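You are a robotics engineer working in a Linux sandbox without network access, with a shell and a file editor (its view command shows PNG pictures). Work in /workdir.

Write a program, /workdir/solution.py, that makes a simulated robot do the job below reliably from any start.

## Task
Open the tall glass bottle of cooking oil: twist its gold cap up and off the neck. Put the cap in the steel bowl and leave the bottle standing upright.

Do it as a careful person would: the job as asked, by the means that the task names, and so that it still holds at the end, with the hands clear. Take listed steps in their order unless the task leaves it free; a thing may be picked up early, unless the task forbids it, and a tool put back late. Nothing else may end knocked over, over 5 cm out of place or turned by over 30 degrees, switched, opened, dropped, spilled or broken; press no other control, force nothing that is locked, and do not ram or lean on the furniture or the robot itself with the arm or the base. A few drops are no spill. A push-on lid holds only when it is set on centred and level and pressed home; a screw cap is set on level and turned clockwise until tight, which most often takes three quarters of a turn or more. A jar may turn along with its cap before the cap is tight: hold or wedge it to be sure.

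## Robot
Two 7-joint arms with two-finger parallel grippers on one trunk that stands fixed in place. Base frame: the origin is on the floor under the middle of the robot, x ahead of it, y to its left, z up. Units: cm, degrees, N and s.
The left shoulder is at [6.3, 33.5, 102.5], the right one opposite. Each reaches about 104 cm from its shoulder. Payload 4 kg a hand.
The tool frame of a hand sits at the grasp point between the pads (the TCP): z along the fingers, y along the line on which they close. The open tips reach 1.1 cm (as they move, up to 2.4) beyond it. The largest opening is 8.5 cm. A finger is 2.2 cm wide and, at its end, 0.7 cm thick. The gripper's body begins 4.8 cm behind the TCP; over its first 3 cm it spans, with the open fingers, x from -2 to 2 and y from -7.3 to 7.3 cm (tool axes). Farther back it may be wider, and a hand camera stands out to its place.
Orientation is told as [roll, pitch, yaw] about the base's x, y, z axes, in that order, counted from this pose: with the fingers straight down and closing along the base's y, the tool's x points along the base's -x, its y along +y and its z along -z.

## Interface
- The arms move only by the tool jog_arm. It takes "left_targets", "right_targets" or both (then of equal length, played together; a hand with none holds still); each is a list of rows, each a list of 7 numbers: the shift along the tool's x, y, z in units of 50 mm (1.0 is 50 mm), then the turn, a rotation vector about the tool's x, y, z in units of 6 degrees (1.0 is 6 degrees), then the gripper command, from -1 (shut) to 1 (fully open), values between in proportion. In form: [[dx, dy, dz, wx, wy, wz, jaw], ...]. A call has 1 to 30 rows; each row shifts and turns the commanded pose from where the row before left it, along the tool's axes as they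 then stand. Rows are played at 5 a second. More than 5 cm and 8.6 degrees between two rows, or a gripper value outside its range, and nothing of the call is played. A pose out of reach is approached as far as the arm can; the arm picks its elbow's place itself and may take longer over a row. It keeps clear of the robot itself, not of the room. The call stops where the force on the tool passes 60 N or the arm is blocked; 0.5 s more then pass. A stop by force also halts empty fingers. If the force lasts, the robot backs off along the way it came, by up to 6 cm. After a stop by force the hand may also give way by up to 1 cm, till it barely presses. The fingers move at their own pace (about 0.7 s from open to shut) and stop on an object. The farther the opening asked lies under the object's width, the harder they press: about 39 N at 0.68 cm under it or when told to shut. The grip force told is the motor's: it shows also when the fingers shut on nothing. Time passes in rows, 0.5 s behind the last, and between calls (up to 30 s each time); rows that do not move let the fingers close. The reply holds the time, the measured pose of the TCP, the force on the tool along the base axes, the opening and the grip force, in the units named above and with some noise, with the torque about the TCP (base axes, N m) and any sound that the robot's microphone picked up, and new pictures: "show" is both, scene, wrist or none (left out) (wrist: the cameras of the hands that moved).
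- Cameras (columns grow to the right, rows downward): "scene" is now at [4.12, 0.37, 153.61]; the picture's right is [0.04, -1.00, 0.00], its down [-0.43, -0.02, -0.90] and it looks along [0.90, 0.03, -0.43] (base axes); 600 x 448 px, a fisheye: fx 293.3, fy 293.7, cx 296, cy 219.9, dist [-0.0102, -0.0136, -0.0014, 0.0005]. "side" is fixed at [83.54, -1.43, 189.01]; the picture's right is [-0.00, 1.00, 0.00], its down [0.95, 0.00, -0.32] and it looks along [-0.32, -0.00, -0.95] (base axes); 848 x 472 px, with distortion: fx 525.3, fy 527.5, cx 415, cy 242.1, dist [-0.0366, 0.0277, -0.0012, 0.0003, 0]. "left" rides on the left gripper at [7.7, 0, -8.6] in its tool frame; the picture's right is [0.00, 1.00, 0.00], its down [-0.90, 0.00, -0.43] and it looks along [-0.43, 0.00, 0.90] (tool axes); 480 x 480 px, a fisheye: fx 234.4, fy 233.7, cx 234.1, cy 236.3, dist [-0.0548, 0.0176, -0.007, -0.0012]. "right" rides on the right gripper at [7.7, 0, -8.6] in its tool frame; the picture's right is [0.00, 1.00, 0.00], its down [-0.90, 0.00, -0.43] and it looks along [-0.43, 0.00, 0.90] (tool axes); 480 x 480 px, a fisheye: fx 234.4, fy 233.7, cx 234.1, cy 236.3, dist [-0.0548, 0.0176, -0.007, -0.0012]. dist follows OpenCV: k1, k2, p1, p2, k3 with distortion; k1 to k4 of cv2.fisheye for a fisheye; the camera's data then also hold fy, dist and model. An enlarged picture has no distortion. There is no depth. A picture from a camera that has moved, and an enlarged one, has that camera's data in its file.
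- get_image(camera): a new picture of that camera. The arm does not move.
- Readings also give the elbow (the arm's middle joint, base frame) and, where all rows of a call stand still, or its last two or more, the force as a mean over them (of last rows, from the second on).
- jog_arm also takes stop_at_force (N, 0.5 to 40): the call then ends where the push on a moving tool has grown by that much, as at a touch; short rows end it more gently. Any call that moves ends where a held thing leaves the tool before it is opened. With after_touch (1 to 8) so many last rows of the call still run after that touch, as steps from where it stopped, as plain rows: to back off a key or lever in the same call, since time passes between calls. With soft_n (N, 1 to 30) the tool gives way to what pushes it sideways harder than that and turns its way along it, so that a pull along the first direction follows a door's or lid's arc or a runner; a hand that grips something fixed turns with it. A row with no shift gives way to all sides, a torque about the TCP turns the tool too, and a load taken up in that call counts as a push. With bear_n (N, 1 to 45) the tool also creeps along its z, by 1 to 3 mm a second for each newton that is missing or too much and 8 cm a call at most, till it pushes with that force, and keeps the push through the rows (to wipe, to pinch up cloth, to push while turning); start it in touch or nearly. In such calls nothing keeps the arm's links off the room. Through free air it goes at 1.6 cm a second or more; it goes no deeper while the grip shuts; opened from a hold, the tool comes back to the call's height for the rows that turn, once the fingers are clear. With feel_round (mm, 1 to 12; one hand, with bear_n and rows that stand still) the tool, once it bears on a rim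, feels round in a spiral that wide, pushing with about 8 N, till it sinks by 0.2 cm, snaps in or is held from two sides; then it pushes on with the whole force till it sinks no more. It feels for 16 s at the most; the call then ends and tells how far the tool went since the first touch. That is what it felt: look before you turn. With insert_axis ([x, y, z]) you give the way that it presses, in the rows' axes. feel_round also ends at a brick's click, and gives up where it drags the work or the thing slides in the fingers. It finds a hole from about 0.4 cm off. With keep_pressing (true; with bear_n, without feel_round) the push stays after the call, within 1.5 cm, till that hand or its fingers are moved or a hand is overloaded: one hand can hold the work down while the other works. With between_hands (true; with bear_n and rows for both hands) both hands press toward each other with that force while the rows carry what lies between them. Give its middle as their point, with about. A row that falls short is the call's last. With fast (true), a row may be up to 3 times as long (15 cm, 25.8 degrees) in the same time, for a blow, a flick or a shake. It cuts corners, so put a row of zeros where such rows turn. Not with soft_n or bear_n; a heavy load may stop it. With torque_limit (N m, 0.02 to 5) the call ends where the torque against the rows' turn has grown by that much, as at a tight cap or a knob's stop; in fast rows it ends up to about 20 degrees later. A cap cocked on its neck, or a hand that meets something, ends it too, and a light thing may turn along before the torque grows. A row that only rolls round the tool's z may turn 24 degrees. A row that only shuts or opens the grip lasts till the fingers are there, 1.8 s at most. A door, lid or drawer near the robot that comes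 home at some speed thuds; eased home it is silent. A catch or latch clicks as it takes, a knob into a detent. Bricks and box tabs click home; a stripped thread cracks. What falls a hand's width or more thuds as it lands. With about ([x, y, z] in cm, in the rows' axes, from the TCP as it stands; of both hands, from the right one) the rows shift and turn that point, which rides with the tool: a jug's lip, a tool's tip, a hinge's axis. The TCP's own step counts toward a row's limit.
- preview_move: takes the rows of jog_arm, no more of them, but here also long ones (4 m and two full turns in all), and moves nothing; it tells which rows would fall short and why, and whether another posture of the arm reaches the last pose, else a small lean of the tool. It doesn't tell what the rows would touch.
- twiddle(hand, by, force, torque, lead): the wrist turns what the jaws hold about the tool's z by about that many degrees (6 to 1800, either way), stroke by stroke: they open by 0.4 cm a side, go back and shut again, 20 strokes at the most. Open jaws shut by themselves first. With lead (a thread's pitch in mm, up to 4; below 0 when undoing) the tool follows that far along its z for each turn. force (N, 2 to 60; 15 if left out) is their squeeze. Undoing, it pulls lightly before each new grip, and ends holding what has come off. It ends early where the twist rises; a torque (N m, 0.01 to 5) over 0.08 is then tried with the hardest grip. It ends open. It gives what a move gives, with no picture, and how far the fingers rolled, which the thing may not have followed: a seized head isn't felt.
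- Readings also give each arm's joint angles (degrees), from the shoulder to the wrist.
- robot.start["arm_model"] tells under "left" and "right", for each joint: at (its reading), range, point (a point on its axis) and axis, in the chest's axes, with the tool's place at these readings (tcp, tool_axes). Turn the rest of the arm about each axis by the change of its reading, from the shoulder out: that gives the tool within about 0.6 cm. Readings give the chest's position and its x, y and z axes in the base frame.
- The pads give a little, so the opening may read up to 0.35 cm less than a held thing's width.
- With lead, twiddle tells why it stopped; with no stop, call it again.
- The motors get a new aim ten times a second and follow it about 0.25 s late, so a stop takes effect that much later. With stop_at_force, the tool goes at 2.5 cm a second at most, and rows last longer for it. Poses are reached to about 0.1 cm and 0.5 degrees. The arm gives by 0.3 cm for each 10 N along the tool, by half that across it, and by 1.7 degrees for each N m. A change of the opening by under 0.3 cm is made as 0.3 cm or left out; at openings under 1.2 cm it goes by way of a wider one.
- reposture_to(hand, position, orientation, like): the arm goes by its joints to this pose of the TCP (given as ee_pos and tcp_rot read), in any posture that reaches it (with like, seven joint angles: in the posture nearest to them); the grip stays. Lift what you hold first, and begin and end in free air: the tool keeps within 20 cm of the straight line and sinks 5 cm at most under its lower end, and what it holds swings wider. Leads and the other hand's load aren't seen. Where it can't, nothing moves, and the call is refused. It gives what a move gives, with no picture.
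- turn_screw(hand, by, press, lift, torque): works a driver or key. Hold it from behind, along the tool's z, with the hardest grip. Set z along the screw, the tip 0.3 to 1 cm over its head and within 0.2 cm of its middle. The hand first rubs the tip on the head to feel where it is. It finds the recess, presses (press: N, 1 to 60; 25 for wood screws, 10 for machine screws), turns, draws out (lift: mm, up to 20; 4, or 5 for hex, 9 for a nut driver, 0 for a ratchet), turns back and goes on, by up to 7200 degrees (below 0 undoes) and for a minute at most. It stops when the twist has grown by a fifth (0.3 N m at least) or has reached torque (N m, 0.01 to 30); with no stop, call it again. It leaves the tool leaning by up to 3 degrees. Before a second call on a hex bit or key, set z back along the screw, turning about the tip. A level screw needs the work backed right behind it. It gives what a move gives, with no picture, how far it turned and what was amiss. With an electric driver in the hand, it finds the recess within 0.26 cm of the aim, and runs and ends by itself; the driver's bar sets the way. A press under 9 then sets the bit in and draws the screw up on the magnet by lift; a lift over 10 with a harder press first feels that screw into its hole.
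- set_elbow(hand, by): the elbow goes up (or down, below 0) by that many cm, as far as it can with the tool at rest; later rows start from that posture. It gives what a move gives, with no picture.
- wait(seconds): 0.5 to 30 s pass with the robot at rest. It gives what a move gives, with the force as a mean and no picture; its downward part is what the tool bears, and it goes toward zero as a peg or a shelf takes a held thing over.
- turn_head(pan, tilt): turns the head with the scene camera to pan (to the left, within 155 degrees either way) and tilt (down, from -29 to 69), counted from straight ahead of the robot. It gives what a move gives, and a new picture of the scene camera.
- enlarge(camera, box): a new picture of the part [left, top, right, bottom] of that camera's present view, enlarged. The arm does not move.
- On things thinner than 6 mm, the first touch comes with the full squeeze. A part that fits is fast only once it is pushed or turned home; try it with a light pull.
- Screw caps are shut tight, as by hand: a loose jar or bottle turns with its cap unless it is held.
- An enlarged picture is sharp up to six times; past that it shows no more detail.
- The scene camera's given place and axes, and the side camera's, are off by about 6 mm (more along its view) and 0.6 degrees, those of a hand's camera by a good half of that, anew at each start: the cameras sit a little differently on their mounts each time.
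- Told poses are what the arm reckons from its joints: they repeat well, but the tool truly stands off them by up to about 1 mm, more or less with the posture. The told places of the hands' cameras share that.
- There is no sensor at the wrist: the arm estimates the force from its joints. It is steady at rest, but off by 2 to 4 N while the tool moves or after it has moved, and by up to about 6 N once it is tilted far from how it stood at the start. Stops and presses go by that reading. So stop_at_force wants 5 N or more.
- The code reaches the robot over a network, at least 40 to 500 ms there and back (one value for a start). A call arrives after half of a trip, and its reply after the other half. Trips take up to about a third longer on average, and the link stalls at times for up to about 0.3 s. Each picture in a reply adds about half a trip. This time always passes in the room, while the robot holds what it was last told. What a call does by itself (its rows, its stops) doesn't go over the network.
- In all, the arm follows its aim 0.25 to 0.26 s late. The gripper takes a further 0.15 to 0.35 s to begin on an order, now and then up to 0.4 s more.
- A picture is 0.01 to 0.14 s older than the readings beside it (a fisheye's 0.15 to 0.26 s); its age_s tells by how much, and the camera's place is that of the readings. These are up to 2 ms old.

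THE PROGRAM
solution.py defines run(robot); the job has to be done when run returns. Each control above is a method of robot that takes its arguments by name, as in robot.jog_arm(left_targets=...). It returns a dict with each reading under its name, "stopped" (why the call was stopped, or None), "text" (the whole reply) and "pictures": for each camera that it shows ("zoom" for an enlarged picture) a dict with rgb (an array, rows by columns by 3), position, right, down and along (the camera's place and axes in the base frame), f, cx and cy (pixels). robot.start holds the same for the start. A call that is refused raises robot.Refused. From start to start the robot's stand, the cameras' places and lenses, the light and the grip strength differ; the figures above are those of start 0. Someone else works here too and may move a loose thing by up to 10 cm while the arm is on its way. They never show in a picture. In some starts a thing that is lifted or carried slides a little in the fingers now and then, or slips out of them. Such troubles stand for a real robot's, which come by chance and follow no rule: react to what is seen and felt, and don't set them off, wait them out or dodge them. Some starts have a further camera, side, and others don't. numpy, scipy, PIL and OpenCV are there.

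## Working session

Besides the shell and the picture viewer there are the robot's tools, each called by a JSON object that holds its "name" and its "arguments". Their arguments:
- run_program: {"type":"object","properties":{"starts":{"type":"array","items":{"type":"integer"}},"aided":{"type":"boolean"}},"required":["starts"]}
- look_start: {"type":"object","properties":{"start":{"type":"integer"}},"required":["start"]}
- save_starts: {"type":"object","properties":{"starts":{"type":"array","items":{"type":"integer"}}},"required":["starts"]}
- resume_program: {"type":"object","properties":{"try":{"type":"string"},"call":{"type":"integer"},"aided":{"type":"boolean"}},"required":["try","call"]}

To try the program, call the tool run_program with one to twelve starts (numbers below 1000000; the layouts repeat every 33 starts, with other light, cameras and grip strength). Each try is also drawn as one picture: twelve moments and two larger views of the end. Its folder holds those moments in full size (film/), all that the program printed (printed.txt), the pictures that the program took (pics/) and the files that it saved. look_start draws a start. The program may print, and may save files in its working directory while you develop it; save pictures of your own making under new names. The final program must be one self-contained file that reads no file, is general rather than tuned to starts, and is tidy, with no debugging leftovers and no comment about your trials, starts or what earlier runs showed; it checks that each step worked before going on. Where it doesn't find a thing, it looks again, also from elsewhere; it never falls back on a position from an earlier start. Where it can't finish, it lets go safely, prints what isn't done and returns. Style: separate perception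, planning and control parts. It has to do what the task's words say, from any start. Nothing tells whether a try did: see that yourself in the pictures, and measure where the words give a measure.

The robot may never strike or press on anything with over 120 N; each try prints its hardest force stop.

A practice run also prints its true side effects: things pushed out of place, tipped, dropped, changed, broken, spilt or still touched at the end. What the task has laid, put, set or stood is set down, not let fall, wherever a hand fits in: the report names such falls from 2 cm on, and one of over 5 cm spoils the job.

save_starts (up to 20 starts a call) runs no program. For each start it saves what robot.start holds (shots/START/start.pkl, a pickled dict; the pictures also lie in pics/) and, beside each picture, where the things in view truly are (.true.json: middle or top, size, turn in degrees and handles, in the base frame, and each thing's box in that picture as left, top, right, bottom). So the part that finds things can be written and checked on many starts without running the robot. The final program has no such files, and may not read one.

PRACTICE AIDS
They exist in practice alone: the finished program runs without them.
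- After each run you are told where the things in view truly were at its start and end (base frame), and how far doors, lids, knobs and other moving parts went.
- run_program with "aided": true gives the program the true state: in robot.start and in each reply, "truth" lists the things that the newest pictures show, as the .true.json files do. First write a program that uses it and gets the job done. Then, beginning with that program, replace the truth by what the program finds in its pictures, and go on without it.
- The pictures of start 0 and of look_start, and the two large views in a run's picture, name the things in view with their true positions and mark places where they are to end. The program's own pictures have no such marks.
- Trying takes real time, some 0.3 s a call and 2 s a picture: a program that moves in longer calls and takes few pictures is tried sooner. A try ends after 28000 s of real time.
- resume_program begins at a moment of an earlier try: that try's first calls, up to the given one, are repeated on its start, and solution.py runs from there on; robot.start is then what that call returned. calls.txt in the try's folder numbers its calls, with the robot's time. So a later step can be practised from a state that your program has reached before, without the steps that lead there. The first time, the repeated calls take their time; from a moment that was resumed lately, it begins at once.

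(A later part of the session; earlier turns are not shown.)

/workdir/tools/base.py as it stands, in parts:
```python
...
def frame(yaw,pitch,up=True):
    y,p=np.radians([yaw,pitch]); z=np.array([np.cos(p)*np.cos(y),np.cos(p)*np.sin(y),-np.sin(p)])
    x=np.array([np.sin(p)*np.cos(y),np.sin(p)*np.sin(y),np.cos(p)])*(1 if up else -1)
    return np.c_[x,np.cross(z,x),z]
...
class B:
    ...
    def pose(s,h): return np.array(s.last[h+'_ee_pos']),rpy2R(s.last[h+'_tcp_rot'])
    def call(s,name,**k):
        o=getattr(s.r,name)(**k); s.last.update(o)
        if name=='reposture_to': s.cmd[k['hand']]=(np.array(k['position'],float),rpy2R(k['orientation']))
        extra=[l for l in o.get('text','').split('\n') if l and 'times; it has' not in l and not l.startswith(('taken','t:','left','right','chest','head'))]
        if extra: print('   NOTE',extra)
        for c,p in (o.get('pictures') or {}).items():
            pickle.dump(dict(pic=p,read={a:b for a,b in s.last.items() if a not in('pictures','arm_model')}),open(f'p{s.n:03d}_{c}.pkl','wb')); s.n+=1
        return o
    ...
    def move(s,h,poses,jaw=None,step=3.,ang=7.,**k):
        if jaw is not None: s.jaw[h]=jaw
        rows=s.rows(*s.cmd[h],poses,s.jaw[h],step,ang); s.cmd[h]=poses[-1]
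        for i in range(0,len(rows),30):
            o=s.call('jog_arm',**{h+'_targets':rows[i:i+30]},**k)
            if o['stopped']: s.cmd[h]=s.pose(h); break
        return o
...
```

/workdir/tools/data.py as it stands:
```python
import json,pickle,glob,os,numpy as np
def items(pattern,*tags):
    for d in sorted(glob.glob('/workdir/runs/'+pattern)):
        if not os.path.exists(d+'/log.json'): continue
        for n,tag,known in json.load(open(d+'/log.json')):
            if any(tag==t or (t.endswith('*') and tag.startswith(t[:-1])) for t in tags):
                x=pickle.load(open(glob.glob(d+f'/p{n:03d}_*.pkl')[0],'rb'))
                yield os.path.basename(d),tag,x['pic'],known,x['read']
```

{"name": "run_program", "arguments": {"starts": [7,8,9,10,11,12,13,14,15,16], "aided": true}}

```text
start 7: the program ran to its end; ended at 103 s after 74 calls; force stops 0; side effects: none; picture: runs/009_start7/film.png
truly, at the start (base frame, cm): canola oil bottle middle [86.0, 0.0, 99.4], turned 180.0 degrees
truly, at the end (base frame, cm): canola oil bottle middle [86.1, 0.0, 99.4], turned -180.0 degrees; steel bowl middle [73.0, -14.0, 88.2], turned 180.0 degrees; lid middle [71.7, -14.5, 86.4], turned 64.0 degrees; washing machine program dial middle [60.6, 3.5, 77.6], turned to -0.0 degrees (shut 0.0, open 315.0); washing machine soap drawer middle [69.7, 21.5, 77.0], slid to 0.0 (shut 0.0, open 20.0)
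truly, parts that move: washing machine program dial turns from 0 (shut) to 315 (open) degrees: -0 at the start, -0 to -0 on the way, -0 at the end; washing machine soap drawer slides from 0 (shut) to 200 (open) mm: 0 at the start, 0 to 0 on the way, 0 at the end; washing machine stop cock turns from 0 (shut) to 90 (open) degrees: 90 at the start, 90 to 90 on the way, 90 at the end

start 8: the program ran to its end; ended at 107 s after 74 calls; force stops 0; side effects: none; picture: runs/009_start8/film.png
truly, at the start (base frame, cm): canola oil bottle middle [81.0, 0.0, 99.4], turned 180.0 degrees
truly, at the end (base frame, cm): canola oil bottle middle [81.0, 0.0, 99.4], turned -180.0 degrees; steel bowl middle [68.0, -14.0, 88.2], turned 180.0 degrees; lid middle [67.1, -14.3, 86.4], turned 60.0 degrees; washing machine power button middle [56.4, -12.0, 76.0], slid to -0.0 (shut 0.0, open 0.2); washing machine start button middle [56.4, -22.5, 76.0], slid to -0.0 (shut 0.0, open 0.2); washing machine program dial middle [55.6, 3.5, 77.6], turned to -0.0 degrees (shut 0.0, open 315.0); washing machine soap drawer middle [64.7, 21.5, 77.0], slid to 0.0 (shut 0.0, open 20.0)
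truly, parts that move: washing machine program dial turns from 0 (shut) to 315 (open) degrees: -0 at the start, -0 to -0 on the way, -0 at the end; washing machine soap drawer slides from 0 (shut) to 200 (open) mm: 0 at the start, 0 to 0 on the way, 0 at the end; washing machine stop cock turns from 0 (shut) to 90 (open) degrees: 90 at the start, 90 to 90 on the way, 90 at the end; washing machine power button slides from 0 (shut) to 2 (open) mm: -0 at the start, -0 to -0 on the way, -0 at the end; washing machine start button slides from 0 (shut) to 2 (open) mm: -0 at the start, -0 to -0 on the way, -0 at the end

start 9: the program ran to its end; ended at 104 s after 74 calls; force stops 0; side effects: none; picture: runs/009_start9/film.png
truly, at the start (base frame, cm): canola oil bottle middle [81.0, -5.0, 99.4], turned 180.0 degrees
truly, at the end (base frame, cm): canola oil bottle middle [81.0, -5.0, 99.4], turned -180.0 degrees; steel bowl middle [68.0, -19.0, 88.2], turned 180.0 degrees; lid middle [66.6, -19.4, 86.4], turned 62.0 degrees; washing machine power button middle [56.4, -17.0, 76.0], slid to -0.0 (shut 0.0, open 0.2); washing machine start button middle [56.4, -27.5, 76.0], slid to -0.0 (shut 0.0, open 0.2); washing machine program dial middle [55.6, -1.5, 77.6], turned to -0.0 degrees (shut 0.0, open 315.0); washing machine soap drawer middle [64.7, 16.5, 77.0], slid to 0.0 (shut 0.0, open 20.0)
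truly, parts that move: washing machine program dial turns from 0 (shut) to 315 (open) degrees: -0 at the start, -0 to -0 on the way, -0 at the end; washing machine soap drawer slides from 0 (shut) to 200 (open) mm: 0 at the start, 0 to 0 on the way, 0 at the end; washing machine stop cock turns from 0 (shut) to 90 (open) degrees: 90 at the start, 90 to 90 on the way, 90 at the end; washing machine power button slides from 0 (shut) to 2 (open) mm: -0 at the start, -0 to -0 on the way, -0 at the end; washing machine start button slides from 0 (shut) to 2 (open) mm: -0 at the start, -0 to -0 on the way, -0 at the end

start 10: the program ran to its end; ended at 97 s after 74 calls; force stops 0; side effects: none; picture: runs/009_start10/film.png
truly, at the start (base frame, cm): canola oil bottle middle [86.0, 0.0, 99.4], turned 180.0 degrees
truly, at the end (base frame, cm): canola oil bottle middle [86.0, 0.0, 99.4], turned -180.0 degrees; steel bowl middle [73.0, -14.0, 88.2], turned 180.0 degrees; lid middle [71.9, -14.2, 86.4], turned 62.0 degrees; washing machine program dial middle [60.6, 3.5, 77.6], turned to -0.0 degrees (shut 0.0, open 315.0); washing machine soap drawer middle [69.7, 21.5, 77.0], slid to 0.0 (shut 0.0, open 20.0)
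truly, parts that move: washing machine program dial turns from 0 (shut) to 315 (open) degrees: -0 at the start, -0 to -0 on the way, -0 at the end; washing machine soap drawer slides from 0 (shut) to 200 (open) mm: 0 at the start, 0 to 0 on the way, 0 at the end; washing machine stop cock turns from 0 (shut) to 90 (open) degrees: 90 at the start, 90 to 90 on the way, 90 at the end

start 11: the program ran to its end; ended at 115 s after 81 calls; force stops 0; side effects: none; picture: runs/009_start11/film.png
truly, at the start (base frame, cm): canola oil bottle middle [81.0, 0.0, 99.4], turned 180.0 degrees
truly, at the end (base frame, cm): canola oil bottle middle [81.1, -0.1, 99.4], turned 180.0 degrees; steel bowl middle [68.0, -14.0, 88.2], turned 180.0 degrees; lid middle [70.1, -12.9, 86.4], turned 157.0 degrees; washing machine program dial middle [55.6, 3.5, 77.6], turned to -0.0 degrees (shut 0.0, open 315.0); washing machine soap drawer middle [64.7, 21.5, 77.0], slid to 0.0 (shut 0.0, open 20.0)
truly, parts that move: washing machine program dial turns from 0 (shut) to 315 (open) degrees: -0 at the start, -0 to -0 on the way, -0 at the end; washing machine soap drawer slides from 0 (shut) to 200 (open) mm: 0 at the start, 0 to 0 on the way, 0 at the end; washing machine stop cock turns from 0 (shut) to 90 (open) degrees: 90 at the start, 90 to 90 on the way, 90 at the end

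start 12: the program ran to its end; ended at 107 s after 74 calls; force stops 0; side effects: none; picture: runs/009_start12/film.png
truly, at the start (base frame, cm): canola oil bottle middle [81.0, -5.0, 99.4], turned 180.0 degrees
truly, at the end (base frame, cm): canola oil bottle middle [81.0, -5.0, 99.4], turned -180.0 degrees; steel bowl middle [68.0, -19.0, 88.2], turned 180.0 degrees; lid middle [66.7, -19.2, 86.4], turned 64.0 degrees; washing machine power button middle [56.4, -17.0, 76.0], slid to -0.0 (shut 0.0, open 0.2); washing machine start button middle [56.4, -27.5, 76.0], slid to -0.0 (shut 0.0, open 0.2); washing machine program dial middle [55.6, -1.5, 77.6], turned to -0.0 degrees (shut 0.0, open 315.0); washing machine soap drawer middle [64.7, 16.5, 77.0], slid to 0.0 (shut 0.0, open 20.0)
truly, parts that move: washing machine program dial turns from 0 (shut) to 315 (open) degrees: -0 at the start, -0 to -0 on the way, -0 at the end; washing machine soap drawer slides from 0 (shut) to 200 (open) mm: 0 at the start, 0 to 0 on the way, 0 at the end; washing machine stop cock turns from 0 (shut) to 90 (open) degrees: 90 at the start, 90 to 90 on the way, 90 at the end; washing machine power button slides from 0 (shut) to 2 (open) mm: -0 at the start, -0 to -0 on the way, -0 at the end; washing machine start button slides from 0 (shut) to 2 (open) mm: -0 at the start, -0 to -0 on the way, -0 at the end

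start 13: the program ran to its end; ended at 118 s after 74 calls; force stops 0; side effects: none; picture: runs/009_start13/film.png
truly, at the start (base frame, cm): canola oil bottle middle [86.0, 0.0, 99.4], turned 180.0 degrees
truly, at the end (base frame, cm): canola oil bottle middle [86.0, 0.0, 99.4], turned -180.0 degrees; steel bowl middle [73.0, -14.0, 88.2], turned 180.0 degrees; lid middle [71.7, -14.4, 86.4], turned 62.0 degrees; washing machine program dial middle [60.6, 3.5, 77.6], turned to -0.0 degrees (shut 0.0, open 315.0); washing machine soap drawer middle [69.7, 21.5, 77.0], slid to 0.0 (shut 0.0, open 20.0)
truly, parts that move: washing machine program dial turns from 0 (shut) to 315 (open) degrees: -0 at the start, -0 to -0 on the way, -0 at the end; washing machine soap drawer slides from 0 (shut) to 200 (open) mm: 0 at the start, 0 to 0 on the way, 0 at the end; washing machine stop cock turns from 0 (shut) to 90 (open) degrees: 90 at the start, 90 to 90 on the way, 90 at the end

start 14: the program ran to its end; ended at 120 s after 74 calls; force stops 0; side effects: none; picture: runs/009_start14/film.png
truly, at the start (base frame, cm): canola oil bottle middle [81.0, 0.0, 99.4], turned 180.0 degrees
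truly, at the end (base frame, cm): canola oil bottle middle [81.0, -0.2, 99.4], turned 180.0 degrees; steel bowl middle [68.0, -14.0, 88.2], turned 180.0 degrees; lid middle [66.9, -14.2, 86.4], turned 60.0 degrees; washing machine program dial middle [55.6, 3.5, 77.6], turned to -0.0 degrees (shut 0.0, open 315.0); washing machine soap drawer middle [64.7, 21.5, 77.0], slid to 0.0 (shut 0.0, open 20.0)
truly, parts that move: washing machine program dial turns from 0 (shut) to 315 (open) degrees: -0 at the start, -0 to -0 on the way, -0 at the end; washing machine soap drawer slides from 0 (shut) to 200 (open) mm: 0 at the start, 0 to 0 on the way, 0 at the end; washing machine start button slides from 0 (shut) to 2 (open) mm: -0 at the start, -0 to -0 on the way, -0 at the end; washing machine stop cock turns from 0 (shut) to 90 (open) degrees: 90 at the start, 90 to 90 on the way, 90 at the end

start 15: the program ran to its end; ended at 107 s after 74 calls; force stops 0; side effects: none; picture: runs/009_start15/film.png
truly, at the start (base frame, cm): canola oil bottle middle [81.0, -5.0, 99.4], turned 180.0 degrees
truly, at the end (base frame, cm): canola oil bottle middle [81.0, -5.0, 99.4], turned 180.0 degrees; steel bowl middle [68.0, -19.0, 88.2], turned 180.0 degrees; lid middle [66.4, -19.4, 86.4], turned 66.0 degrees; washing machine power button middle [56.4, -17.0, 76.0], slid to -0.0 (shut 0.0, open 0.2); washing machine start button middle [56.4, -27.5, 76.0], slid to -0.0 (shut 0.0, open 0.2); washing machine program dial middle [55.6, -1.5, 77.6], turned to -0.0 degrees (shut 0.0, open 315.0); washing machine soap drawer middle [64.7, 16.5, 77.0], slid to 0.0 (shut 0.0, open 20.0)
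truly, parts that move: washing machine program dial turns from 0 (shut) to 315 (open) degrees: -0 at the start, -0 to -0 on the way, -0 at the end; washing machine soap drawer slides from 0 (shut) to 200 (open) mm: 0 at the start, 0 to 0 on the way, 0 at the end; washing machine power button slides from 0 (shut) to 2 (open) mm: -0 at the start, -0 to -0 on the way, -0 at the end; washing machine start button slides from 0 (shut) to 2 (open) mm: -0 at the start, -0 to -0 on the way, -0 at the end; washing machine stop cock turns from 0 (shut) to 90 (open) degrees: 90 at the start, 90 to 90 on the way, 90 at the end

start 16: the program ran to its end; ended at 99 s after 74 calls; force stops 0; side effects: none; picture: runs/009_start16/film.png
truly, at the start (base frame, cm): canola oil bottle middle [86.0, 0.0, 99.4], turned 180.0 degrees
truly, at the end (base frame, cm): canola oil bottle middle [86.0, 0.0, 99.4], turned -180.0 degrees; steel bowl middle [73.1, -14.0, 88.2], turned 180.0 degrees; lid middle [71.9, -14.5, 86.4], turned 63.0 degrees; washing machine power button middle [61.4, -12.0, 76.0], slid to -0.0 (shut 0.0, open 0.2); washing machine start button middle [61.4, -22.5, 76.0], slid to -0.0 (shut 0.0, open 0.2); washing machine program dial middle [60.6, 3.5, 77.6], turned to -0.0 degrees (shut 0.0, open 315.0); washing machine soap drawer middle [69.7, 21.5, 77.0], slid to 0.0 (shut 0.0, open 20.0)
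truly, parts that move: washing machine program dial turns from 0 (shut) to 315 (open) degrees: -0 at the start, -0 to -0 on the way, -0 at the end; washing machine soap drawer slides from 0 (shut) to 200 (open) mm: 0 at the start, 0 to 0 on the way, 0 at the end; washing machine stop cock turns from 0 (shut) to 90 (open) degrees: 90 at the start, 90 to 90 on the way, 90 at the end; washing machine power button slides from 0 (shut) to 2 (open) mm: -0 at the start, -0 to -0 on the way, -0 at the end; washing machine start button slides from 0 (shut) to 2 (open) mm: -0 at the start, -0 to -0 on the way, -0 at the end
```

```bash
cd /workdir && for d in runs/009*; do echo == $d; grep -e TRUTH -e OFF $d/log.txt | grep -v -e 'TRUTH a_scene' -e 'TRUTH b_left' | cut -c1-200; grep -E '^(j|k|l|m20|m12|n|o) ' $d/log.txt | awk '{printf "%s w%s %s %s %s | ",$1,$4,$7,$8,$9}'; echo; done; grep -E '^(rep|y0|y1|touch)' runs/009_start7/log.txt | sed 's/F\[.*w/w/' | cut -c1-130
```

```text
== runs/009_start10
j w3.19 [0.18 -0.18 0.64] | k w3.19 [0.09 -0.06 0.63] | l w3.19 [0.12 -0.12 0.64] | m20 w3.19 [0.14 -0.10 0.58] | m12 w3.19 [0.06 -0.12 0.58] | n w3.19 [0.13 -0.12 0.63] | o w3.19 [0.08 -0.04 0.56] | 
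== runs/009_start11
OFF t33.8 r p[70.25 1.28 118.35] d[-0.07 -0.77 -0.02] yaw-7.2 pit25.2 F[-2.0, -0.7, 0.2] M[0.08, -0.08, -0.1] w5.52 g0.0 q[86, 73, -28, 36, -27] 
OFF t38.0 r p[78.48 0.25 114.46] d[0.00 0.00 0.00] yaw-10.4 pit25.0 F[-1.3, -1.5, -0.2] M[0.16, -0.06, 0.08] w5.52 g0.0 q[54, 61, 12, 35, -57] stopped in row 8 (left hand): the arm was blocked (arm ne
OFF t50.3 r p[79.73 1.43 113.31] d[-0.74 1.33 -0.24] yaw-9.8 pit25.5 F[0.8, -3.1, 1.2] M[0.11, 0.17, -0.1] w5.52 g0.7 q[45, 57, 21, 37, -62] 
OFF t62.4 r p[79.84 1.30 113.32] d[-0.63 1.20 -0.23] yaw-9.3 pit25.2 F[-1.0, -0.8, -0.1] M[0.12, -0.1, -0.04] w5.57 g0.2 q[47, 58, 18, 35, -60] 
OFF t73.3 r p[80.13 1.08 113.36] d[-0.34 0.98 -0.19] yaw-9.4 pit25.1 F[-1.2, -1.0, 0.2] M[0.17, -0.01, -0.16] w5.47 g0.1 q[46, 58, 19, 35, -61] 
OFF t86.5 r p[80.30 0.48 113.34] d[-0.17 0.38 -0.21] yaw-10.4 pit25.2 F[0.6, -0.5, 0.6] M[0.15, 0.11, -0.23] w5.52 g0.0 q[48, 57, 17, 36, -59] 
j w3.24 [0.36 0.06 0.63] | k w3.24 [0.37 -0.00 0.65] | l w3.24 [0.37 -0.02 0.64] | m20 w3.24 [0.38 0.04 0.60] | m12 w3.24 [0.40 0.03 0.65] | n w3.2 [0.40 -0.02 0.60] | o w3.2 [0.41 0.04 0.63] | 
== runs/009_start12
j w3.2 [-0.06 -0.01 0.48] | k w3.2 [-0.10 0.12 0.50] | l w3.2 [-0.08 0.00 0.57] | m20 w3.2 [0.01 -0.01 0.58] | m12 w3.2 [-0.03 0.04 0.53] | n w3.2 [-0.00 0.05 0.49] | o w3.2 [-0.01 0.01 0.57] | 
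== runs/009_start13
j w3.2 [0.08 -0.03 0.58] | k w3.2 [0.11 -0.02 0.65] | l w3.2 [0.09 0.03 0.57] | m20 w3.2 [-0.02 -0.01 0.59] | m12 w3.2 [0.01 0.04 0.56] | n w3.2 [0.02 -0.05 0.65] | o w3.2 [0.06 -0.03 0.59] | 
== runs/009_start14
OFF t40.6 r p[70.29 1.32 118.39] d[-0.03 -0.64 0.02] yaw-7.4 pit25.2 F[1.5, 1.1, -1.3] M[-0.13, -0.06, -0.02] w5.52 g0.0 q[85, 73, -26, 36, -28] 
j w3.2 [0.10 -0.01 0.54] | k w3.2 [0.01 0.05 0.59] | l w3.2 [0.05 -0.01 0.58] | m20 w3.2 [-0.01 -0.07 0.56] | m12 w3.2 [-0.05 -0.09 0.59] | n w3.2 [-0.02 -0.01 0.58] | o w3.2 [0.05 -0.03 0.61] | 
== runs/009_start15
j w3.19 [0.08 0.03 0.62] | k w3.19 [0.05 0.07 0.55] | l w3.19 [0.04 0.03 0.55] | m20 w3.19 [0.08 -0.03 0.56] | m12 w3.19 [0.06 0.03 0.58] | n w3.19 [0.04 -0.02 0.63] | o w3.19 [0.09 0.01 0.62] | 
== runs/009_start16
j w3.18 [0.09 0.06 0.60] | k w3.18 [0.14 0.09 0.61] | l w3.18 [0.14 0.06 0.59] | m20 w3.18 [0.09 0.03 0.65] | m12 w3.18 [0.06 0.00 0.58] | n w3.18 [0.08 -0.00 0.57] | o w3.18 [0.09 -0.00 0.54] | 
== runs/009_start7
j w3.2 [-0.01 0.07 0.59] | k w3.2 [0.01 -0.00 0.50] | l w3.2 [0.05 0.03 0.52] | m20 w3.2 [-0.05 0.02 0.58] | m12 w3.2 [-0.01 -0.01 0.59] | n w3.2 [0.08 -0.03 0.62] | o w3.2 [-0.03 -0.01 0.65] | 
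== runs/009_start8
OFF t36.9 r p[70.26 1.41 118.36] d[-0.06 -0.64 -0.01] yaw-7.0 pit25.0 F[-1.8, -4.4, 1.1] M[0.47, -0.1, 0.7] w5.52 g0.0 q[85, 73, -27, 35, -27] 
j w3.2 [0.07 0.05 0.49] | k w3.2 [0.10 0.04 0.49] | l w3.2 [0.13 0.04 0.49] | m20 w3.2 [0.05 0.06 0.56] | m12 w3.2 [0.07 -0.05 0.53] | n w3.2 [0.13 -0.08 0.46] | o w3.2 [0.16 -0.00 0.55] | 
== runs/009_start9
j w3.19 [-0.15 0.03 0.39] | k w3.19 [-0.11 -0.01 0.50] | l w3.19 [-0.09 0.04 0.50] | m20 w3.19 [-0.12 0.04 0.51] | m12 w3.19 [-0.15 -0.02 0.41] | n w3.19 [-0.18 0.11 0.46] | o w3.19 [-0.19 0.06 0.52] | 
rep t9.3 l p[52.01 10.00 115.99] d[0.01 0.00 -0.01] yaw-16.7 pit24.9 w8.53 g0.1 q[-8, 124, -81, -18, 72] 
rep t17.4 r p[56.03 -16.01 127.95] d[0.03 -0.01 -0.05] yaw20.0 pit42.1 w8.53 g0.1 q[5, 84, -2, 50, 3] 
y0 t40.9 r p[85.44 0.27 113.40] d[-0.03 0.16 -0.15] yaw-12.1 pit25.2 w3.23 g42.7 q[58, 40, -4, 44, -48] 
y1 t44.1 r p[85.69 -0.49 113.46] d[-0.02 -0.03 -0.09] yaw57.8 pit25.3 w3.23 g42.5 q[-53, 36, -2, 45, 53] 
y0 t51.0 r p[85.47 0.14 113.59] d[0.00 0.03 0.04] yaw-12.2 pit25.3 w3.2 g42.5 q[58, 40, -3, 44, -49] 
y1 t55.0 r p[85.65 -0.47 113.62] d[-0.06 -0.01 0.07] yaw57.8 pit25.1 w3.2 g42.7 q[-54, 36, -1, 45, 53] 
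y0 t62.5 r p[85.38 0.10 113.59] d[-0.09 -0.01 0.04] yaw-11.8 pit24.9 w3.2 g42.8 q[59, 42, -4, 42, -49] 
y1 t65.7 r p[85.56 -0.47 113.63] d[-0.15 -0.01 0.08] yaw58.2 pit24.9 w3.2 g42.7 q[-55, 36, -1, 45, 53] 
y0 t72.9 r p[85.36 0.12 113.65] d[-0.11 0.01 0.10] yaw-12.4 pit25.1 w3.2 g43.0 q[58, 40, -3, 44, -49] 
y1 t76.2 r p[85.59 -0.47 113.71] d[-0.12 -0.01 0.16] yaw57.5 pit24.8 w3.2 g43.0 q[-55, 38, 0, 44, 52] 
touch t98.4 r p[73.04 -14.07 88.03] d[0.00 0.00 0.00] yaw19.9 pit72.0 w's line, as far along as the tool got
```

```bash
cd /workdir && grep NOTE runs/009_start11/log.txt | head -2 | cut -c1-400; python3 - <<'E'
import sys; sys.path.insert(0,'/workdir/tools')
from data import *; from sheet import sheet
for d,tag,p,k,r in items('009_start1[12]','e_right','g_zoom','h_right'):
    print(d,tag,r['left_elbow'],r['right_elbow'],r['left_joint angles'],r['right_joint angles'])
E
ls runs/009_start11/film | head -20
```

```text
   NOTE ['stops so far: 1', 'stopped in row 8 (left hand): the arm was blocked (arm near the other arm); the commanded pose is now the measured one']
   NOTE ['stops so far: 1']
009_start11 e_right [34.81, 11.81, 124.7] [4.9, -34.0, 144.5] [37.2, 58.2, 1.0, 83.9, -45.0, -57.4, 25.1] [22.2, -2.0, 4.6, 84.3, -2.4, 49.7, 3.3]
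009_start11 g_zoom [34.79, 11.8, 124.6] [11.6, -0.1, 128.1] [37.2, 58.2, 1.0, 83.8, -45.0, -57.4, 25.1] [82.3, 51.6, 85.7, 73.1, -27.7, 35.7, -26.9]
009_start11 h_right [34.79, 11.8, 124.6] [21.31, -5.01, 129.89] [37.2, 58.2, 1.0, 83.9, -45.0, -57.4, 25.1] [62.8, 48.6, 53.5, 60.6, 12.2, 34.9, -56.7]
009_start12 e_right [31.6, 6.5, 122.8] [5.0, -33.91, 144.51] [46.8, 61.0, 11.7, 76.6, -55.5, -50.6, 26.7] [20.2, -1.8, 2.5, 83.9, -2.2, 50.1, 3.2]
009_start12 g_zoom [31.6, 6.49, 122.7] [18.42, -13.7, 137.8] [46.8, 61.0, 11.7, 76.6, -55.5, -50.6, 26.7] [58.8, 32.6, 24.5, 71.7, 53.8, 48.4, -83.5]
009_start12 h_right [31.59, 6.51, 122.81] [26.21, -12.31, 133.09] [46.8, 61.0, 11.7, 76.6, -55.4, -50.6, 26.7] [47.0, 43.0, 22.6, 61.4, 49.9, 40.9, -78.9]
00_0s.png
01_2s.png
02_17s.png
03_29s.png
04_43s.png
05_56s.png
06_69s.png
07_81s.png
08_93s.png
09_102s.png
10_114s.png
11_115s.png
```

View /workdir/runs/009_start11/film.png

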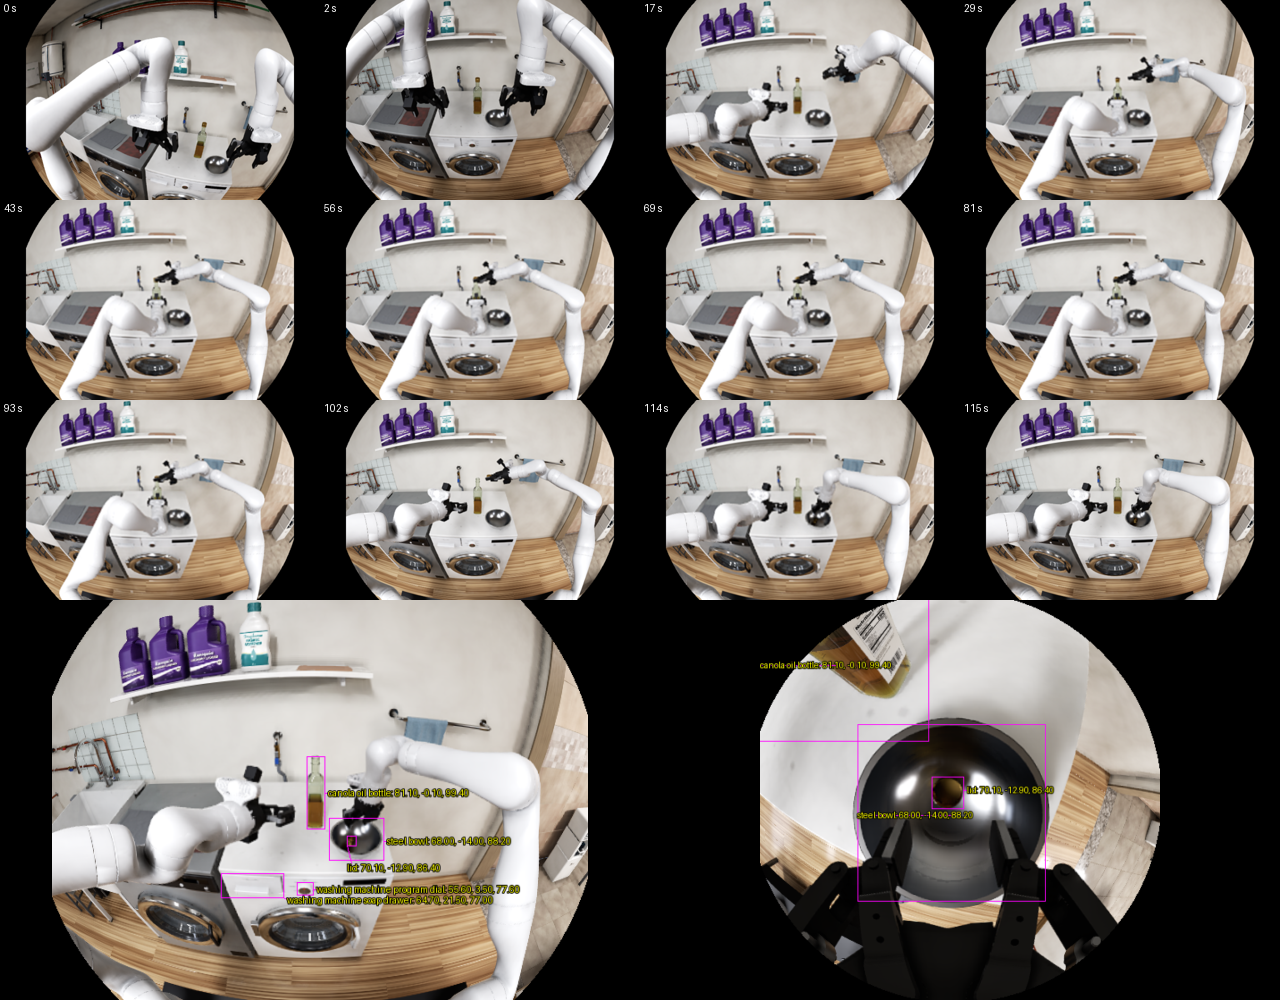

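```bash
cd /workdir && cat > exp7.py <<'E'
def run(robot):
    b=B(robot); b.jaw={'left':-1,'right':.3}; Z=np.array([0,0,1.]); cap=np.array([81,0,113.3]); pit=25
    def at(y,back=.6,dz=0): R=frame(y,pit); return (cap+dz*Z-back*R[:,2],R)
    def st(tag,h='right'):
        l=b.last; print(tag,l['t'],b.pose(h)[0]-b.cmd[h][0],np.round(l[h+'_elbow']).astype(int),np.round(l[h+'_joint angles']).astype(int),l['stopped'] or '')
    def mv(poses,**k): b.cmd['right']=b.pose('right'); b.move('right',poses,**k)
    def low(h,z): b.call('set_elbow',hand=h,by=z-b.last[h+'_elbow'][2]); st('elbow',h)
    y0,y1=0,62
    mv([at(y1,12)]); st('f'); low('right',118)
    mv([at(y,12) for y in np.linspace(y1,y0,11)[1:]]); st('g')
    mv([at(y0)],step=1.5); st('h')
    for k in range(5):
        mv([at(y) for y in np.linspace(y0,y1,13)[1:]]); st('y1')
        if k==3: low('right',108)
        mv([at(y) for y in np.linspace(y1,y0,11)[1:]]); st('y0')
    low('left',112); print(b.last['left_ee_pos'],b.last['left_contact_force'])
E
cat tools/base.py exp7.py > solution.py; sed -n 19,24p runs/009_start11/calls.txt; grep shut runs/009_start11/log.txt | cut -c1-40
```

```text
19 24.9 s get_image
20 26.8 s jog_arm
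21 26.9 s get_image
22 29.4 s jog_arm
23 29.5 s get_image
24 29.6 s enlarge
shut t26.8 l p[81.05 -0.01 98.29] d[0.05
```

{"name": "resume_program", "arguments": {"try": "runs/009_start11", "call": 21}}

```text
start 11: the program ran to its end; ended at 75 s after 16 calls; force stops 0; side effects: olive oil bottle is still touched; picture: runs/010_start11/film.png
truly, at the start (base frame, cm): canola oil bottle middle [81.0, 0.0, 99.4], turned 180.0 degrees
truly, at the end (base frame, cm): canola oil bottle middle [81.0, 0.0, 99.4], turned 180.0 degrees; lid middle [81.0, 0.0, 113.2], turned 180.0 degrees; steel bowl middle [68.0, -14.0, 88.2], turned 180.0 degrees; washing machine stop cock middle [107.0, 17.0, 99.7], turned to 90.0 degrees (shut 0.0, open 90.0); washing machine program dial middle [55.6, 3.5, 77.6], turned to -0.0 degrees (shut 0.0, open 315.0); washing machine soap drawer middle [64.7, 21.5, 77.0], slid to 0.0 (shut 0.0, open 20.0); duster middle [104.8, -3.4, 140.1], its own corners [[112.7, 6.4, 140.1], [97.9, 6.9, 140.1], [97.3, -12.8, 140.2], [112.0, -13.2, 140.3]], 100% lying open
truly, parts that move: washing machine program dial turns from 0 (shut) to 315 (open) degrees: -0 at the start, -0 to -0 on the way, -0 at the end; washing machine soap drawer slides from 0 (shut) to 200 (open) mm: 0 at the start, 0 to 0 on the way, 0 at the end; washing machine stop cock turns from 0 (shut) to 90 (open) degrees: 90 at the start, 90 to 90 on the way, 90 at the end
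f 29.3 [0.04 0.00 0.24] [ 32 -39 135] [-11  39 -21  60 -51  56  81] 
elbow 34.0 [0.01 -0.01 -0.00] [ 40 -52 118] [ -27   69 -106   59   52   55   28] 
g 37.3 [0.07 -0.04 0.05] [ 20 -20 140] [ 45  26   4  80  68  39 -84] 
h 39.5 [0.02 0.06 -0.06] [ 27 -17 135] [ 37  39   4  66  65  32 -79] 
y1 42.6 [-0.09 0.03 0.06] [ 44 -44 118] [-14  70 -94  49  46  48  33] 
y0 45.6 [0.03 -0.06 0.03] [ 25 -13 134] [ 47  40  24  67  46  26 -70] 
y1 48.7 [-0.08 0.06 -0.02] [ 43 -44 120] [-14  67 -85  50  36  44  36] 
y0 51.7 [0.01 -0.02 -0.01] [ 24 -12 134] [ 50  41  30  67  37  23 -64] 
y1 54.8 [-0.03 -0.09 0.05] [ 42 -43 121] [-14  65 -81  50  30  43  40] 
y0 57.8 [-0.04 -0.06 -0.02] [ 24 -12 134] [ 50  41  30  67  37  24 -64] 
y1 60.9 [0.03 0.07 0.05] [ 43 -43 121] [-14  66 -82  49  30  44  40] 
elbow 63.8 [-0.01 0.05 -0.01] [ 47 -40 108] [  -8   83 -130   50   88   64   23] 
y0 66.6 [-0.04 -0.04 0.05] [ 46 -29 116] [   8   73 -104   65  142   87  -67] 
y1 69.6 [-0.04 0.07 -0.00] [ 47 -40 108] [  -8   83 -130   50   88   64   22] 
y0 72.5 [0.01 -0.10 0.05] [ 46 -29 116] [   8   72 -103   64  141   87  -67] 
elbow 75.3 [-0.05 0.02 -0.03] [ 47  29 112] [  7  78 -64  83 -17 -82  66] 
[81.01, 0.04, 98.25] [-5.1, 0.1, -0.7]
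```

```bash
cd /workdir && mkdir -p src && cat > src/1_head.py <<'E'
"""Twist the gold cap off the oil bottle, put it in the steel bowl, leave the bottle standing.

The left hand holds the bottle where it stands. The right hand takes the cap from the side and
undoes it in strokes, swinging round the bottle's axis, then lifts it off and sets it in the bowl.

Parts: geometry, perception (pictures to places), planning (places to hand poses), control (hand
poses to robot calls) and the job itself. Units are cm, degrees and N, in the base frame.
"""
from collections import namedtuple
from functools import cached_property

import cv2
import numpy as np
from scipy.ndimage import map_coordinates
from scipy.optimize import least_squares
from scipy.spatial.transform import Rotation

# The things.
BOTTLE_HALF_WIDTH = 3.1
BOTTLE_CORNER = 1.0
BOTTLE_HEIGHT = 28.8
CAP_ABOVE_FOOT = 28.15
CAP_RADIUS = 1.58
CAP_HEIGHT = 2.1
BOWL_RADIUS = 8.8
BOWL_HEIGHT = 6.5

# The robot.
SHOULDER = {"left": np.array([6.3, 33.5, 102.5]), "right": np.array([6.3, -33.5, 102.5])}
WRIST_TO_TCP = 31.0
WRIST_REACH = 71.0
FULL_OPENING = 8.5


class JobFailed(Exception):
    """A step could not be done."""


# ------------------------------------------------------------------------------------------------
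# Geometry
# ------------------------------------------------------------------------------------------------

UP = np.array([0.0, 0.0, 1.0])
FINGERS_DOWN = np.diag([-1.0, 1.0, -1.0])

Pose = namedtuple("Pose", "point axes")


def heading(yaw):
    """Level unit vector(s) for the given yaw(s)."""
    yaw = np.radians(yaw)
    return np.stack([np.cos(yaw), np.sin(yaw), np.zeros_like(yaw)], axis=-1)


def yaw_of(vector):
    return float(np.degrees(np.arctan2(vector[1], vector[0])))


def level_distance(a, b):
    return np.linalg.norm((np.asarray(a) - b)[..., :2], axis=-1)


def hand_pose(point, yaw, pitch, back=0.0):
    """Pose that points at `point` from `back` cm away, pitched down, with the camera on top."""
    sin, cos = np.sin(np.radians(pitch)), np.cos(np.radians(pitch))
    z = cos * heading(yaw) - sin * UP
    x = sin * heading(yaw) + cos * UP
    return Pose(point - back * z, np.column_stack([x, np.cross(z, x), z]))


def shifted(pose, offset):
    return Pose(pose.point + offset, pose.axes)


def turn_between(a, b):
    """Rotation vector in degrees from pose a to pose b, in a's axes."""
    return Rotation.from_matrix(a.axes.T @ b.axes).as_rotvec(degrees=True)


def grid(centre, reach, step):
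    """Level square grid of points round a centre."""
    ticks = np.arange(-reach, reach + step / 2, step)
    x, y = np.meshgrid(ticks, ticks)
    return centre + np.column_stack([x.ravel(), y.ravel(), np.zeros(x.size)])


E
cat > src/2_perception.py <<'E'
# ------------------------------------------------------------------------------------------------
# Perception
# ------------------------------------------------------------------------------------------------

def ramp(values, low, high):
    return np.clip((values - low) / (high - low), 0.0, 1.0)


class View:
    """A picture (fisheye or enlarged) with its camera."""

    def __init__(self, picture):
        self.rgb = np.asarray(picture["rgb"], np.float32)
        self.origin = np.asarray(picture["position"], float)
        self.axes = np.array([picture["right"], picture["down"], picture["along"]], float)
        self.focal = np.array([picture["f"], picture.get("fy", picture["f"])], float)
        self.centre = np.array([picture["cx"], picture["cy"]], float)
        self.size = np.array(self.rgb.shape[1::-1])
        self.fisheye = picture.get("model") == "fisheye"
        self.dist = np.asarray(picture.get("dist", np.zeros(4)), float)

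    def _bend(self, angle):
        return angle * np.polyval([*self.dist[::-1], 1.0], angle ** 2)

    def project(self, points):
        local = (np.asarray(points) - self.origin) @ self.axes.T
        across, depth = local[..., :2], local[..., 2:]
        if not self.fisheye:
            return self.centre + self.focal * across / np.maximum(depth, 1e-3)
        radius = np.linalg.norm(across, axis=-1, keepdims=True) + 1e-9
        angle = np.minimum(np.arctan2(radius, depth), 1.5)
        return self.centre + self.focal * across / radius * self._bend(angle)

    def rays(self, pixels):
        across = (np.asarray(pixels, float) - self.centre) / self.focal
        radius = np.linalg.norm(across, axis=-1, keepdims=True) + 1e-9
        angles = np.linspace(0.0, 1.4, 281)
        angle = np.interp(radius, self._bend(angles), angles) if self.fisheye else np.arctan(radius)
        return np.concatenate([across / radius * np.sin(angle), np.cos(angle)], axis=-1) @ self.axes

    def sample(self, image, points):
        """Values of an image of this view at points in space; 0 outside the picture."""
        pixels = self.project(points)
        return map_coordinates(image, [pixels[..., 1], pixels[..., 0]], order=1)

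    def pixels_per_cm(self, point):
        toward = point - self.origin
        across = np.cross(toward, self.axes[1])
        return np.linalg.norm(self.project(point + across / np.linalg.norm(across))
                              - self.project(point))

    @cached_property
    def amber(self):
        """Saturation of the pixels whose hue is that of gold or oil, 0 for the others."""
        red, green, blue = cv2.split(cv2.GaussianBlur(self.rgb, (0, 0), 0.7))
        spread = red - blue
        hue = (green - blue) / np.maximum(spread, 1.0)
        return np.maximum(spread, 0.0) / (red + 12.0) * ramp(hue, 0.15, 0.3) * ramp(-hue, -1.2, -1.0)

    @cached_property
    def shade(self):
        """Logarithm of the brightness."""
        return np.log(cv2.GaussianBlur(self.rgb.mean(axis=2), (0, 0), 1.0) + 12.0)


def spot_bottle(view):
    """Rough middle of the cap: a small gold spot over clear glass over a column of oil."""
    _, labels, stats, middles = cv2.connectedComponentsWithStats((view.amber > 0.42).astype("u1"))
    spots = middles[1:][(stats[1:, cv2.CC_STAT_AREA] >= 15) & (stats[1:, cv2.CC_STAT_AREA] < 5000)]
    if not len(spots):
        return None
    rays = view.rays(spots)
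    caps = (view.origin + rays[:, None] * np.geomspace(12.0, 140.0, 200)[:, None]).reshape(-1, 3)
    across = np.cross(caps - view.origin, UP)
    across /= np.linalg.norm(across, axis=1, keepdims=True) + 1e-9

    def colour(sideways, heights, low, high):
        side, height = (a.reshape(-1, 1, 1) for a in np.meshgrid(sideways, heights))
        points = caps + side * across + (height - CAP_ABOVE_FOOT) * UP
        return ramp(view.sample(view.amber, points), low, high).mean(axis=0)

    cap = colour([-1.0, 0.0, 1.0], CAP_ABOVE_FOOT + np.array([-0.6, 0.6]), 0.3, 0.55)
    by_cap = colour([-2.6, 2.6], [CAP_ABOVE_FOOT], 0.3, 0.55)
    glass = colour([-0.7, 0.7], [18.0, 20.0, 22.0, 24.0], 0.3, 0.55)
    oil = colour([-1.5, 0.0, 1.5], np.linspace(0.0, 11.0, 8), 0.4, 0.65)
    by_oil = colour([-5.5, 5.5], [2.0, 5.0, 8.0], 0.4, 0.65)
    scores = np.maximum(cap - by_cap, 0.0) * np.maximum(oil - by_oil, 0.0) * (1.0 - glass)
    best = int(np.argmax(scores))
    return caps[best] if scores[best] > 0.35 else None


def gold_outline(view, guess):
    """Outline pixels of the gold patch that lies most on the guessed place of the cap."""
    scale = view.pixels_per_cm(guess)
    mask = cv2.morphologyEx((view.amber > 0.36).astype("u1"), cv2.MORPH_OPEN, np.ones((5, 5)))
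    rows, columns = np.indices(mask.shape)
    middle = view.project(guess)
    near = np.hypot(columns - middle[0], rows - middle[1]) < 2.0 * scale
    count, labels = cv2.connectedComponents(mask)
    overlaps = np.bincount(labels[near & (mask > 0)], minlength=count)
    if overlaps.max() < 1.5 * scale ** 2:
        return None
    return cv2.convexHull(cv2.findNonZero((labels == overlaps.argmax()).astype("u1")))[:, 0]


def measure_cap(view, guess):
    """Middle of the upright cap, by fitting a cylinder's outline to it in an enlarged view."""
    outline = gold_outline(view, guess)
    if outline is None:
        return None
    ring = CAP_RADIUS * heading(np.arange(0.0, 360.0, 6.0))
    rims = np.concatenate([ring + CAP_HEIGHT / 2 * UP, ring - CAP_HEIGHT / 2 * UP])
    directions = heading(np.arange(0.0, 360.0, 10.0))[:, :2].T
    extents = (outline @ directions).max(axis=0)
    scale = view.pixels_per_cm(guess)

    def misfit(middle):
        return ((view.project(middle + rims) @ directions).max(axis=0) - extents) / scale

    fit = least_squares(misfit, least_squares(misfit, guess).x, loss="cauchy", f_scale=0.03)
    return fit.x if np.mean(np.abs(fit.fun) < 0.1) > 0.8 else None


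def measure_bottle_yaw(view, foot):
    """Yaw (modulo 90) of the square bottle, from the near outline of its foot."""
    normals = heading(yaw_of(view.origin - foot) + np.linspace(-75.0, 75.0, 61))
    middles = grid(foot, 1.6, 0.1)[:, None]
    best_score, best_yaw = 0.0, None
    for yaw in np.arange(0.0, 90.0, 2.5):
        sides = heading(np.array([yaw, yaw + 90.0]))
        reach = BOTTLE_HALF_WIDTH / (np.abs(normals @ sides.T) ** 6).sum(axis=1) ** (1 / 6)
        inside, outside = (ramp(view.sample(view.amber, middles + (reach + gap)[:, None] * normals),
                                0.2, 0.5) for gap in (-0.2, 0.2))
        score = (inside - outside).mean(axis=1).max()
        if score > best_score:
            best_score, best_yaw = score, yaw
    return best_yaw if best_score > 0.4 else None


def rim_contrast(view, feet):
    """Share of the rim that is dark inside and light outside, for bowls standing at `feet`."""
    ring = heading(np.arange(0.0, 360.0, 10.0))
    rims = feet[:, None] + BOWL_HEIGHT * UP
    inside = view.sample(view.shade, rims + (BOWL_RADIUS - 1.1) * ring)
    outside = view.sample(view.shade, rims + (BOWL_RADIUS + 0.6) * ring)
    return (np.clip((outside - inside) / 0.8, -1.0, 1.0) * (inside > 0)).mean(axis=1)


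def find_bowl(views, near, reach):
    """Middle of the bowl's foot, on the level of `near` and within reach of it."""
    feet = grid(near, reach, 1.0)
    best = feet[np.argmax(sum(rim_contrast(view, feet) for view in views))]
    feet = grid(best, 2.0, 0.2)
    scores = np.array([rim_contrast(view, feet) for view in views])
    total = scores.sum(axis=0)
    top = total >= total.max() - 0.02
    return feet[top].mean(axis=0) if scores[:, top].max() > 0.6 else None


E
cat > tools/ptest.py <<'E'
import sys,time,os; sys.path.insert(0,'/workdir/tools')
from data import *; from sheet import sheet
exec(open('/workdir/src/1_head.py').read()+open('/workdir/src/2_perception.py').read())
np.set_printoptions(precision=2,suppress=True,linewidth=150)
def stats(name,E):
    ok=np.array([e for e in E if e is not None]); print(name,'n',len(E),'miss',len(E)-len(ok),*(('mean',ok.mean(0),'sd',ok.std(0),'max',np.abs(ok).max(0)) if len(ok) else ()))
def cap_of(k): return np.array(k['canola oil bottle']['centre'])+[0,0,13.75]
E
cat > /tmp/t1.py <<'E'
exec(open('/workdir/tools/ptest.py').read())
E=[]; t=time.time()
for s in os.listdir('/workdir/shots'):
    p=pickle.load(open(f'/workdir/shots/{s}/start.pkl','rb'))['pictures']['scene']; c=np.array(json.load(open(f'/workdir/shots/{s}/pics/000_scene.true.json'))['things'][0]['centre'])+[0,0,13.75]
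    r=spot_bottle(View(p)); E.append(None if r is None else r-c)
stats('start scene',E); print((time.time()-t)/len(E))
for tag in ('a_scene','b_scene','b_left','b_right','c20_left','c13_left','c7.5_left','c7.5_right','l_left','m20_right'):
    E=[]
    for d,tag,p,k,r in items('00[89]*',tag):
        r=spot_bottle(View(p)); E.append(None if r is None else r-cap_of(k))
    stats(tag,E)
for tag in ('a_zoom','f_zoom','g_zoom'):
    E=[]
    for d,tag,p,k,r in items('00[89]*',tag):
        r=measure_cap(View(p),cap_of(k)+[.5,.5,-.5]); E.append(None if r is None else r-cap_of(k))
    stats(tag,E)
for tag in ('b_left','b_right','c20_left','c13_left','c7.5_left'):
    E=[]
    for d,tag,p,k,r in items('00[89]*',tag):
        r=measure_bottle_yaw(View(p),cap_of(k)-[0,0,28.15]); E.append(None if r is None else np.array([(r+45)%90-45]))
    stats('yaw '+tag,E)
for tag in ('a_scene','b_scene','b_left','b_right','l_left','l_scene','m20_right','m12_right'):
    E=[]
    for d,tag,p,k,r in items('00[89]*',tag):
        c=cap_of(k)-[0,0,28.15]; r=find_bowl([View(p)],c,45); E.append(None if r is None else r-c-[-13,-14,0])
    stats('bowl '+tag,E)
E
python3 /tmp/t1.py
```

```text
start scene n 40 miss 0 mean [ 3.59  0.07 -1.88] sd [3.01 0.62 1.59] max [8.43 1.95 4.64]
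0.029619204998016357
a_scene n 16 miss 0 mean [ 3.6   0.1  -1.58] sd [3.47 0.46 1.72] max [9.57 0.89 4.61]
b_scene n 16 miss 0 mean [ 4.74 -0.01 -2.13] sd [3.43 0.48 1.5 ] max [9.85 0.92 4.2 ]
b_left n 16 miss 0 mean [ 0.82 -0.15 -0.56] sd [1.8  0.68 0.9 ] max [4.62 1.47 2.03]
b_right n 16 miss 0 mean [ 3.19  1.88 -2.83] sd [3.05 1.74 2.92] max [8.49 5.37 8.01]
c20_left n 16 miss 1 mean [ 0.06 -0.07 -0.05] sd [0.38 0.21 0.37] max [0.62 0.49 0.64]
c13_left n 16 miss 1 mean [ 0.42 -0.04  0.16] sd [0.85 0.21 0.45] max [1.73 0.36 0.73]
c7.5_left n 16 miss 0 mean [ 0.27 -0.03  0.24] sd [0.42 0.19 0.38] max [0.98 0.33 1.01]
c7.5_right n 16 miss 0 mean [ 6.09  3.59 -4.9 ] sd [2.38 1.64 1.76] max [9.48 6.2  7.77]
l_left n 16 miss 16
m20_right n 16 miss 15 mean [-18.17 -14.25 -12.84] sd [0. 0. 0.] max [18.17 14.25 12.84]
a_zoom n 16 miss 1 mean [-0.37 -0.12  0.08] sd [0.6  0.44 0.58] max [1.18 0.86 1.14]
f_zoom n 16 miss 0 mean [ 0.13  0.35 -0.5 ] sd [0.23 0.26 0.35] max [0.57 0.86 0.99]
g_zoom n 16 miss 0 mean [ 0.35  0.04 -0.44] sd [0.32 0.22 0.35] max [0.83 0.44 0.86]
yaw b_left n 16 miss 2 mean [5.36] sd [2.08] max [10.]
yaw b_right n 16 miss 1 mean [-4.83] sd [1.43] max [7.5]
yaw c20_left n 16 miss 2 mean [-3.21] sd [3.94] max [7.5]
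yaw c13_left n 16 miss 0 mean [-1.72] sd [4.98] max [17.5]
yaw c7.5_left n 16 miss 0 mean [0.] sd [1.98] max [2.5]
bowl a_scene n 16 miss 0 mean [0.26 0.03 0.  ] sd [1.07 0.55 0.  ] max [1.9  1.28 0.  ]
bowl b_scene n 16 miss 0 mean [ 0.28 -0.09  0.  ] sd [1.11 0.6  0.  ] max [2.17 1.25 0.  ]
bowl b_left n 16 miss 0 mean [0.19 0.12 0.  ] sd [0.4  0.39 0.  ] max [1.1  0.65 0.  ]
bowl b_right n 16 miss 0 mean [-0.05  0.44  0.  ] sd [0.29 0.32 0.  ] max [0.58 1.24 0.  ]
bowl l_left n 16 miss 0 mean [0.16 0.15 0.  ] sd [0.41 0.39 0.  ] max [1.23 0.65 0.  ]
bowl l_scene n 16 miss 0 mean [ 0.25 -0.06  0.  ] sd [1.16 0.65 0.  ] max [2.17 1.46 0.  ]
bowl m20_right n 16 miss 0 mean [0.13 0.33 0.  ] sd [0.33 0.24 0.  ] max [0.72 0.63 0.  ]
bowl m12_right n 16 miss 0 mean [0.25 0.15 0.  ] sd [0.46 0.23 0.  ] max [1.  0.4 0. ]
```

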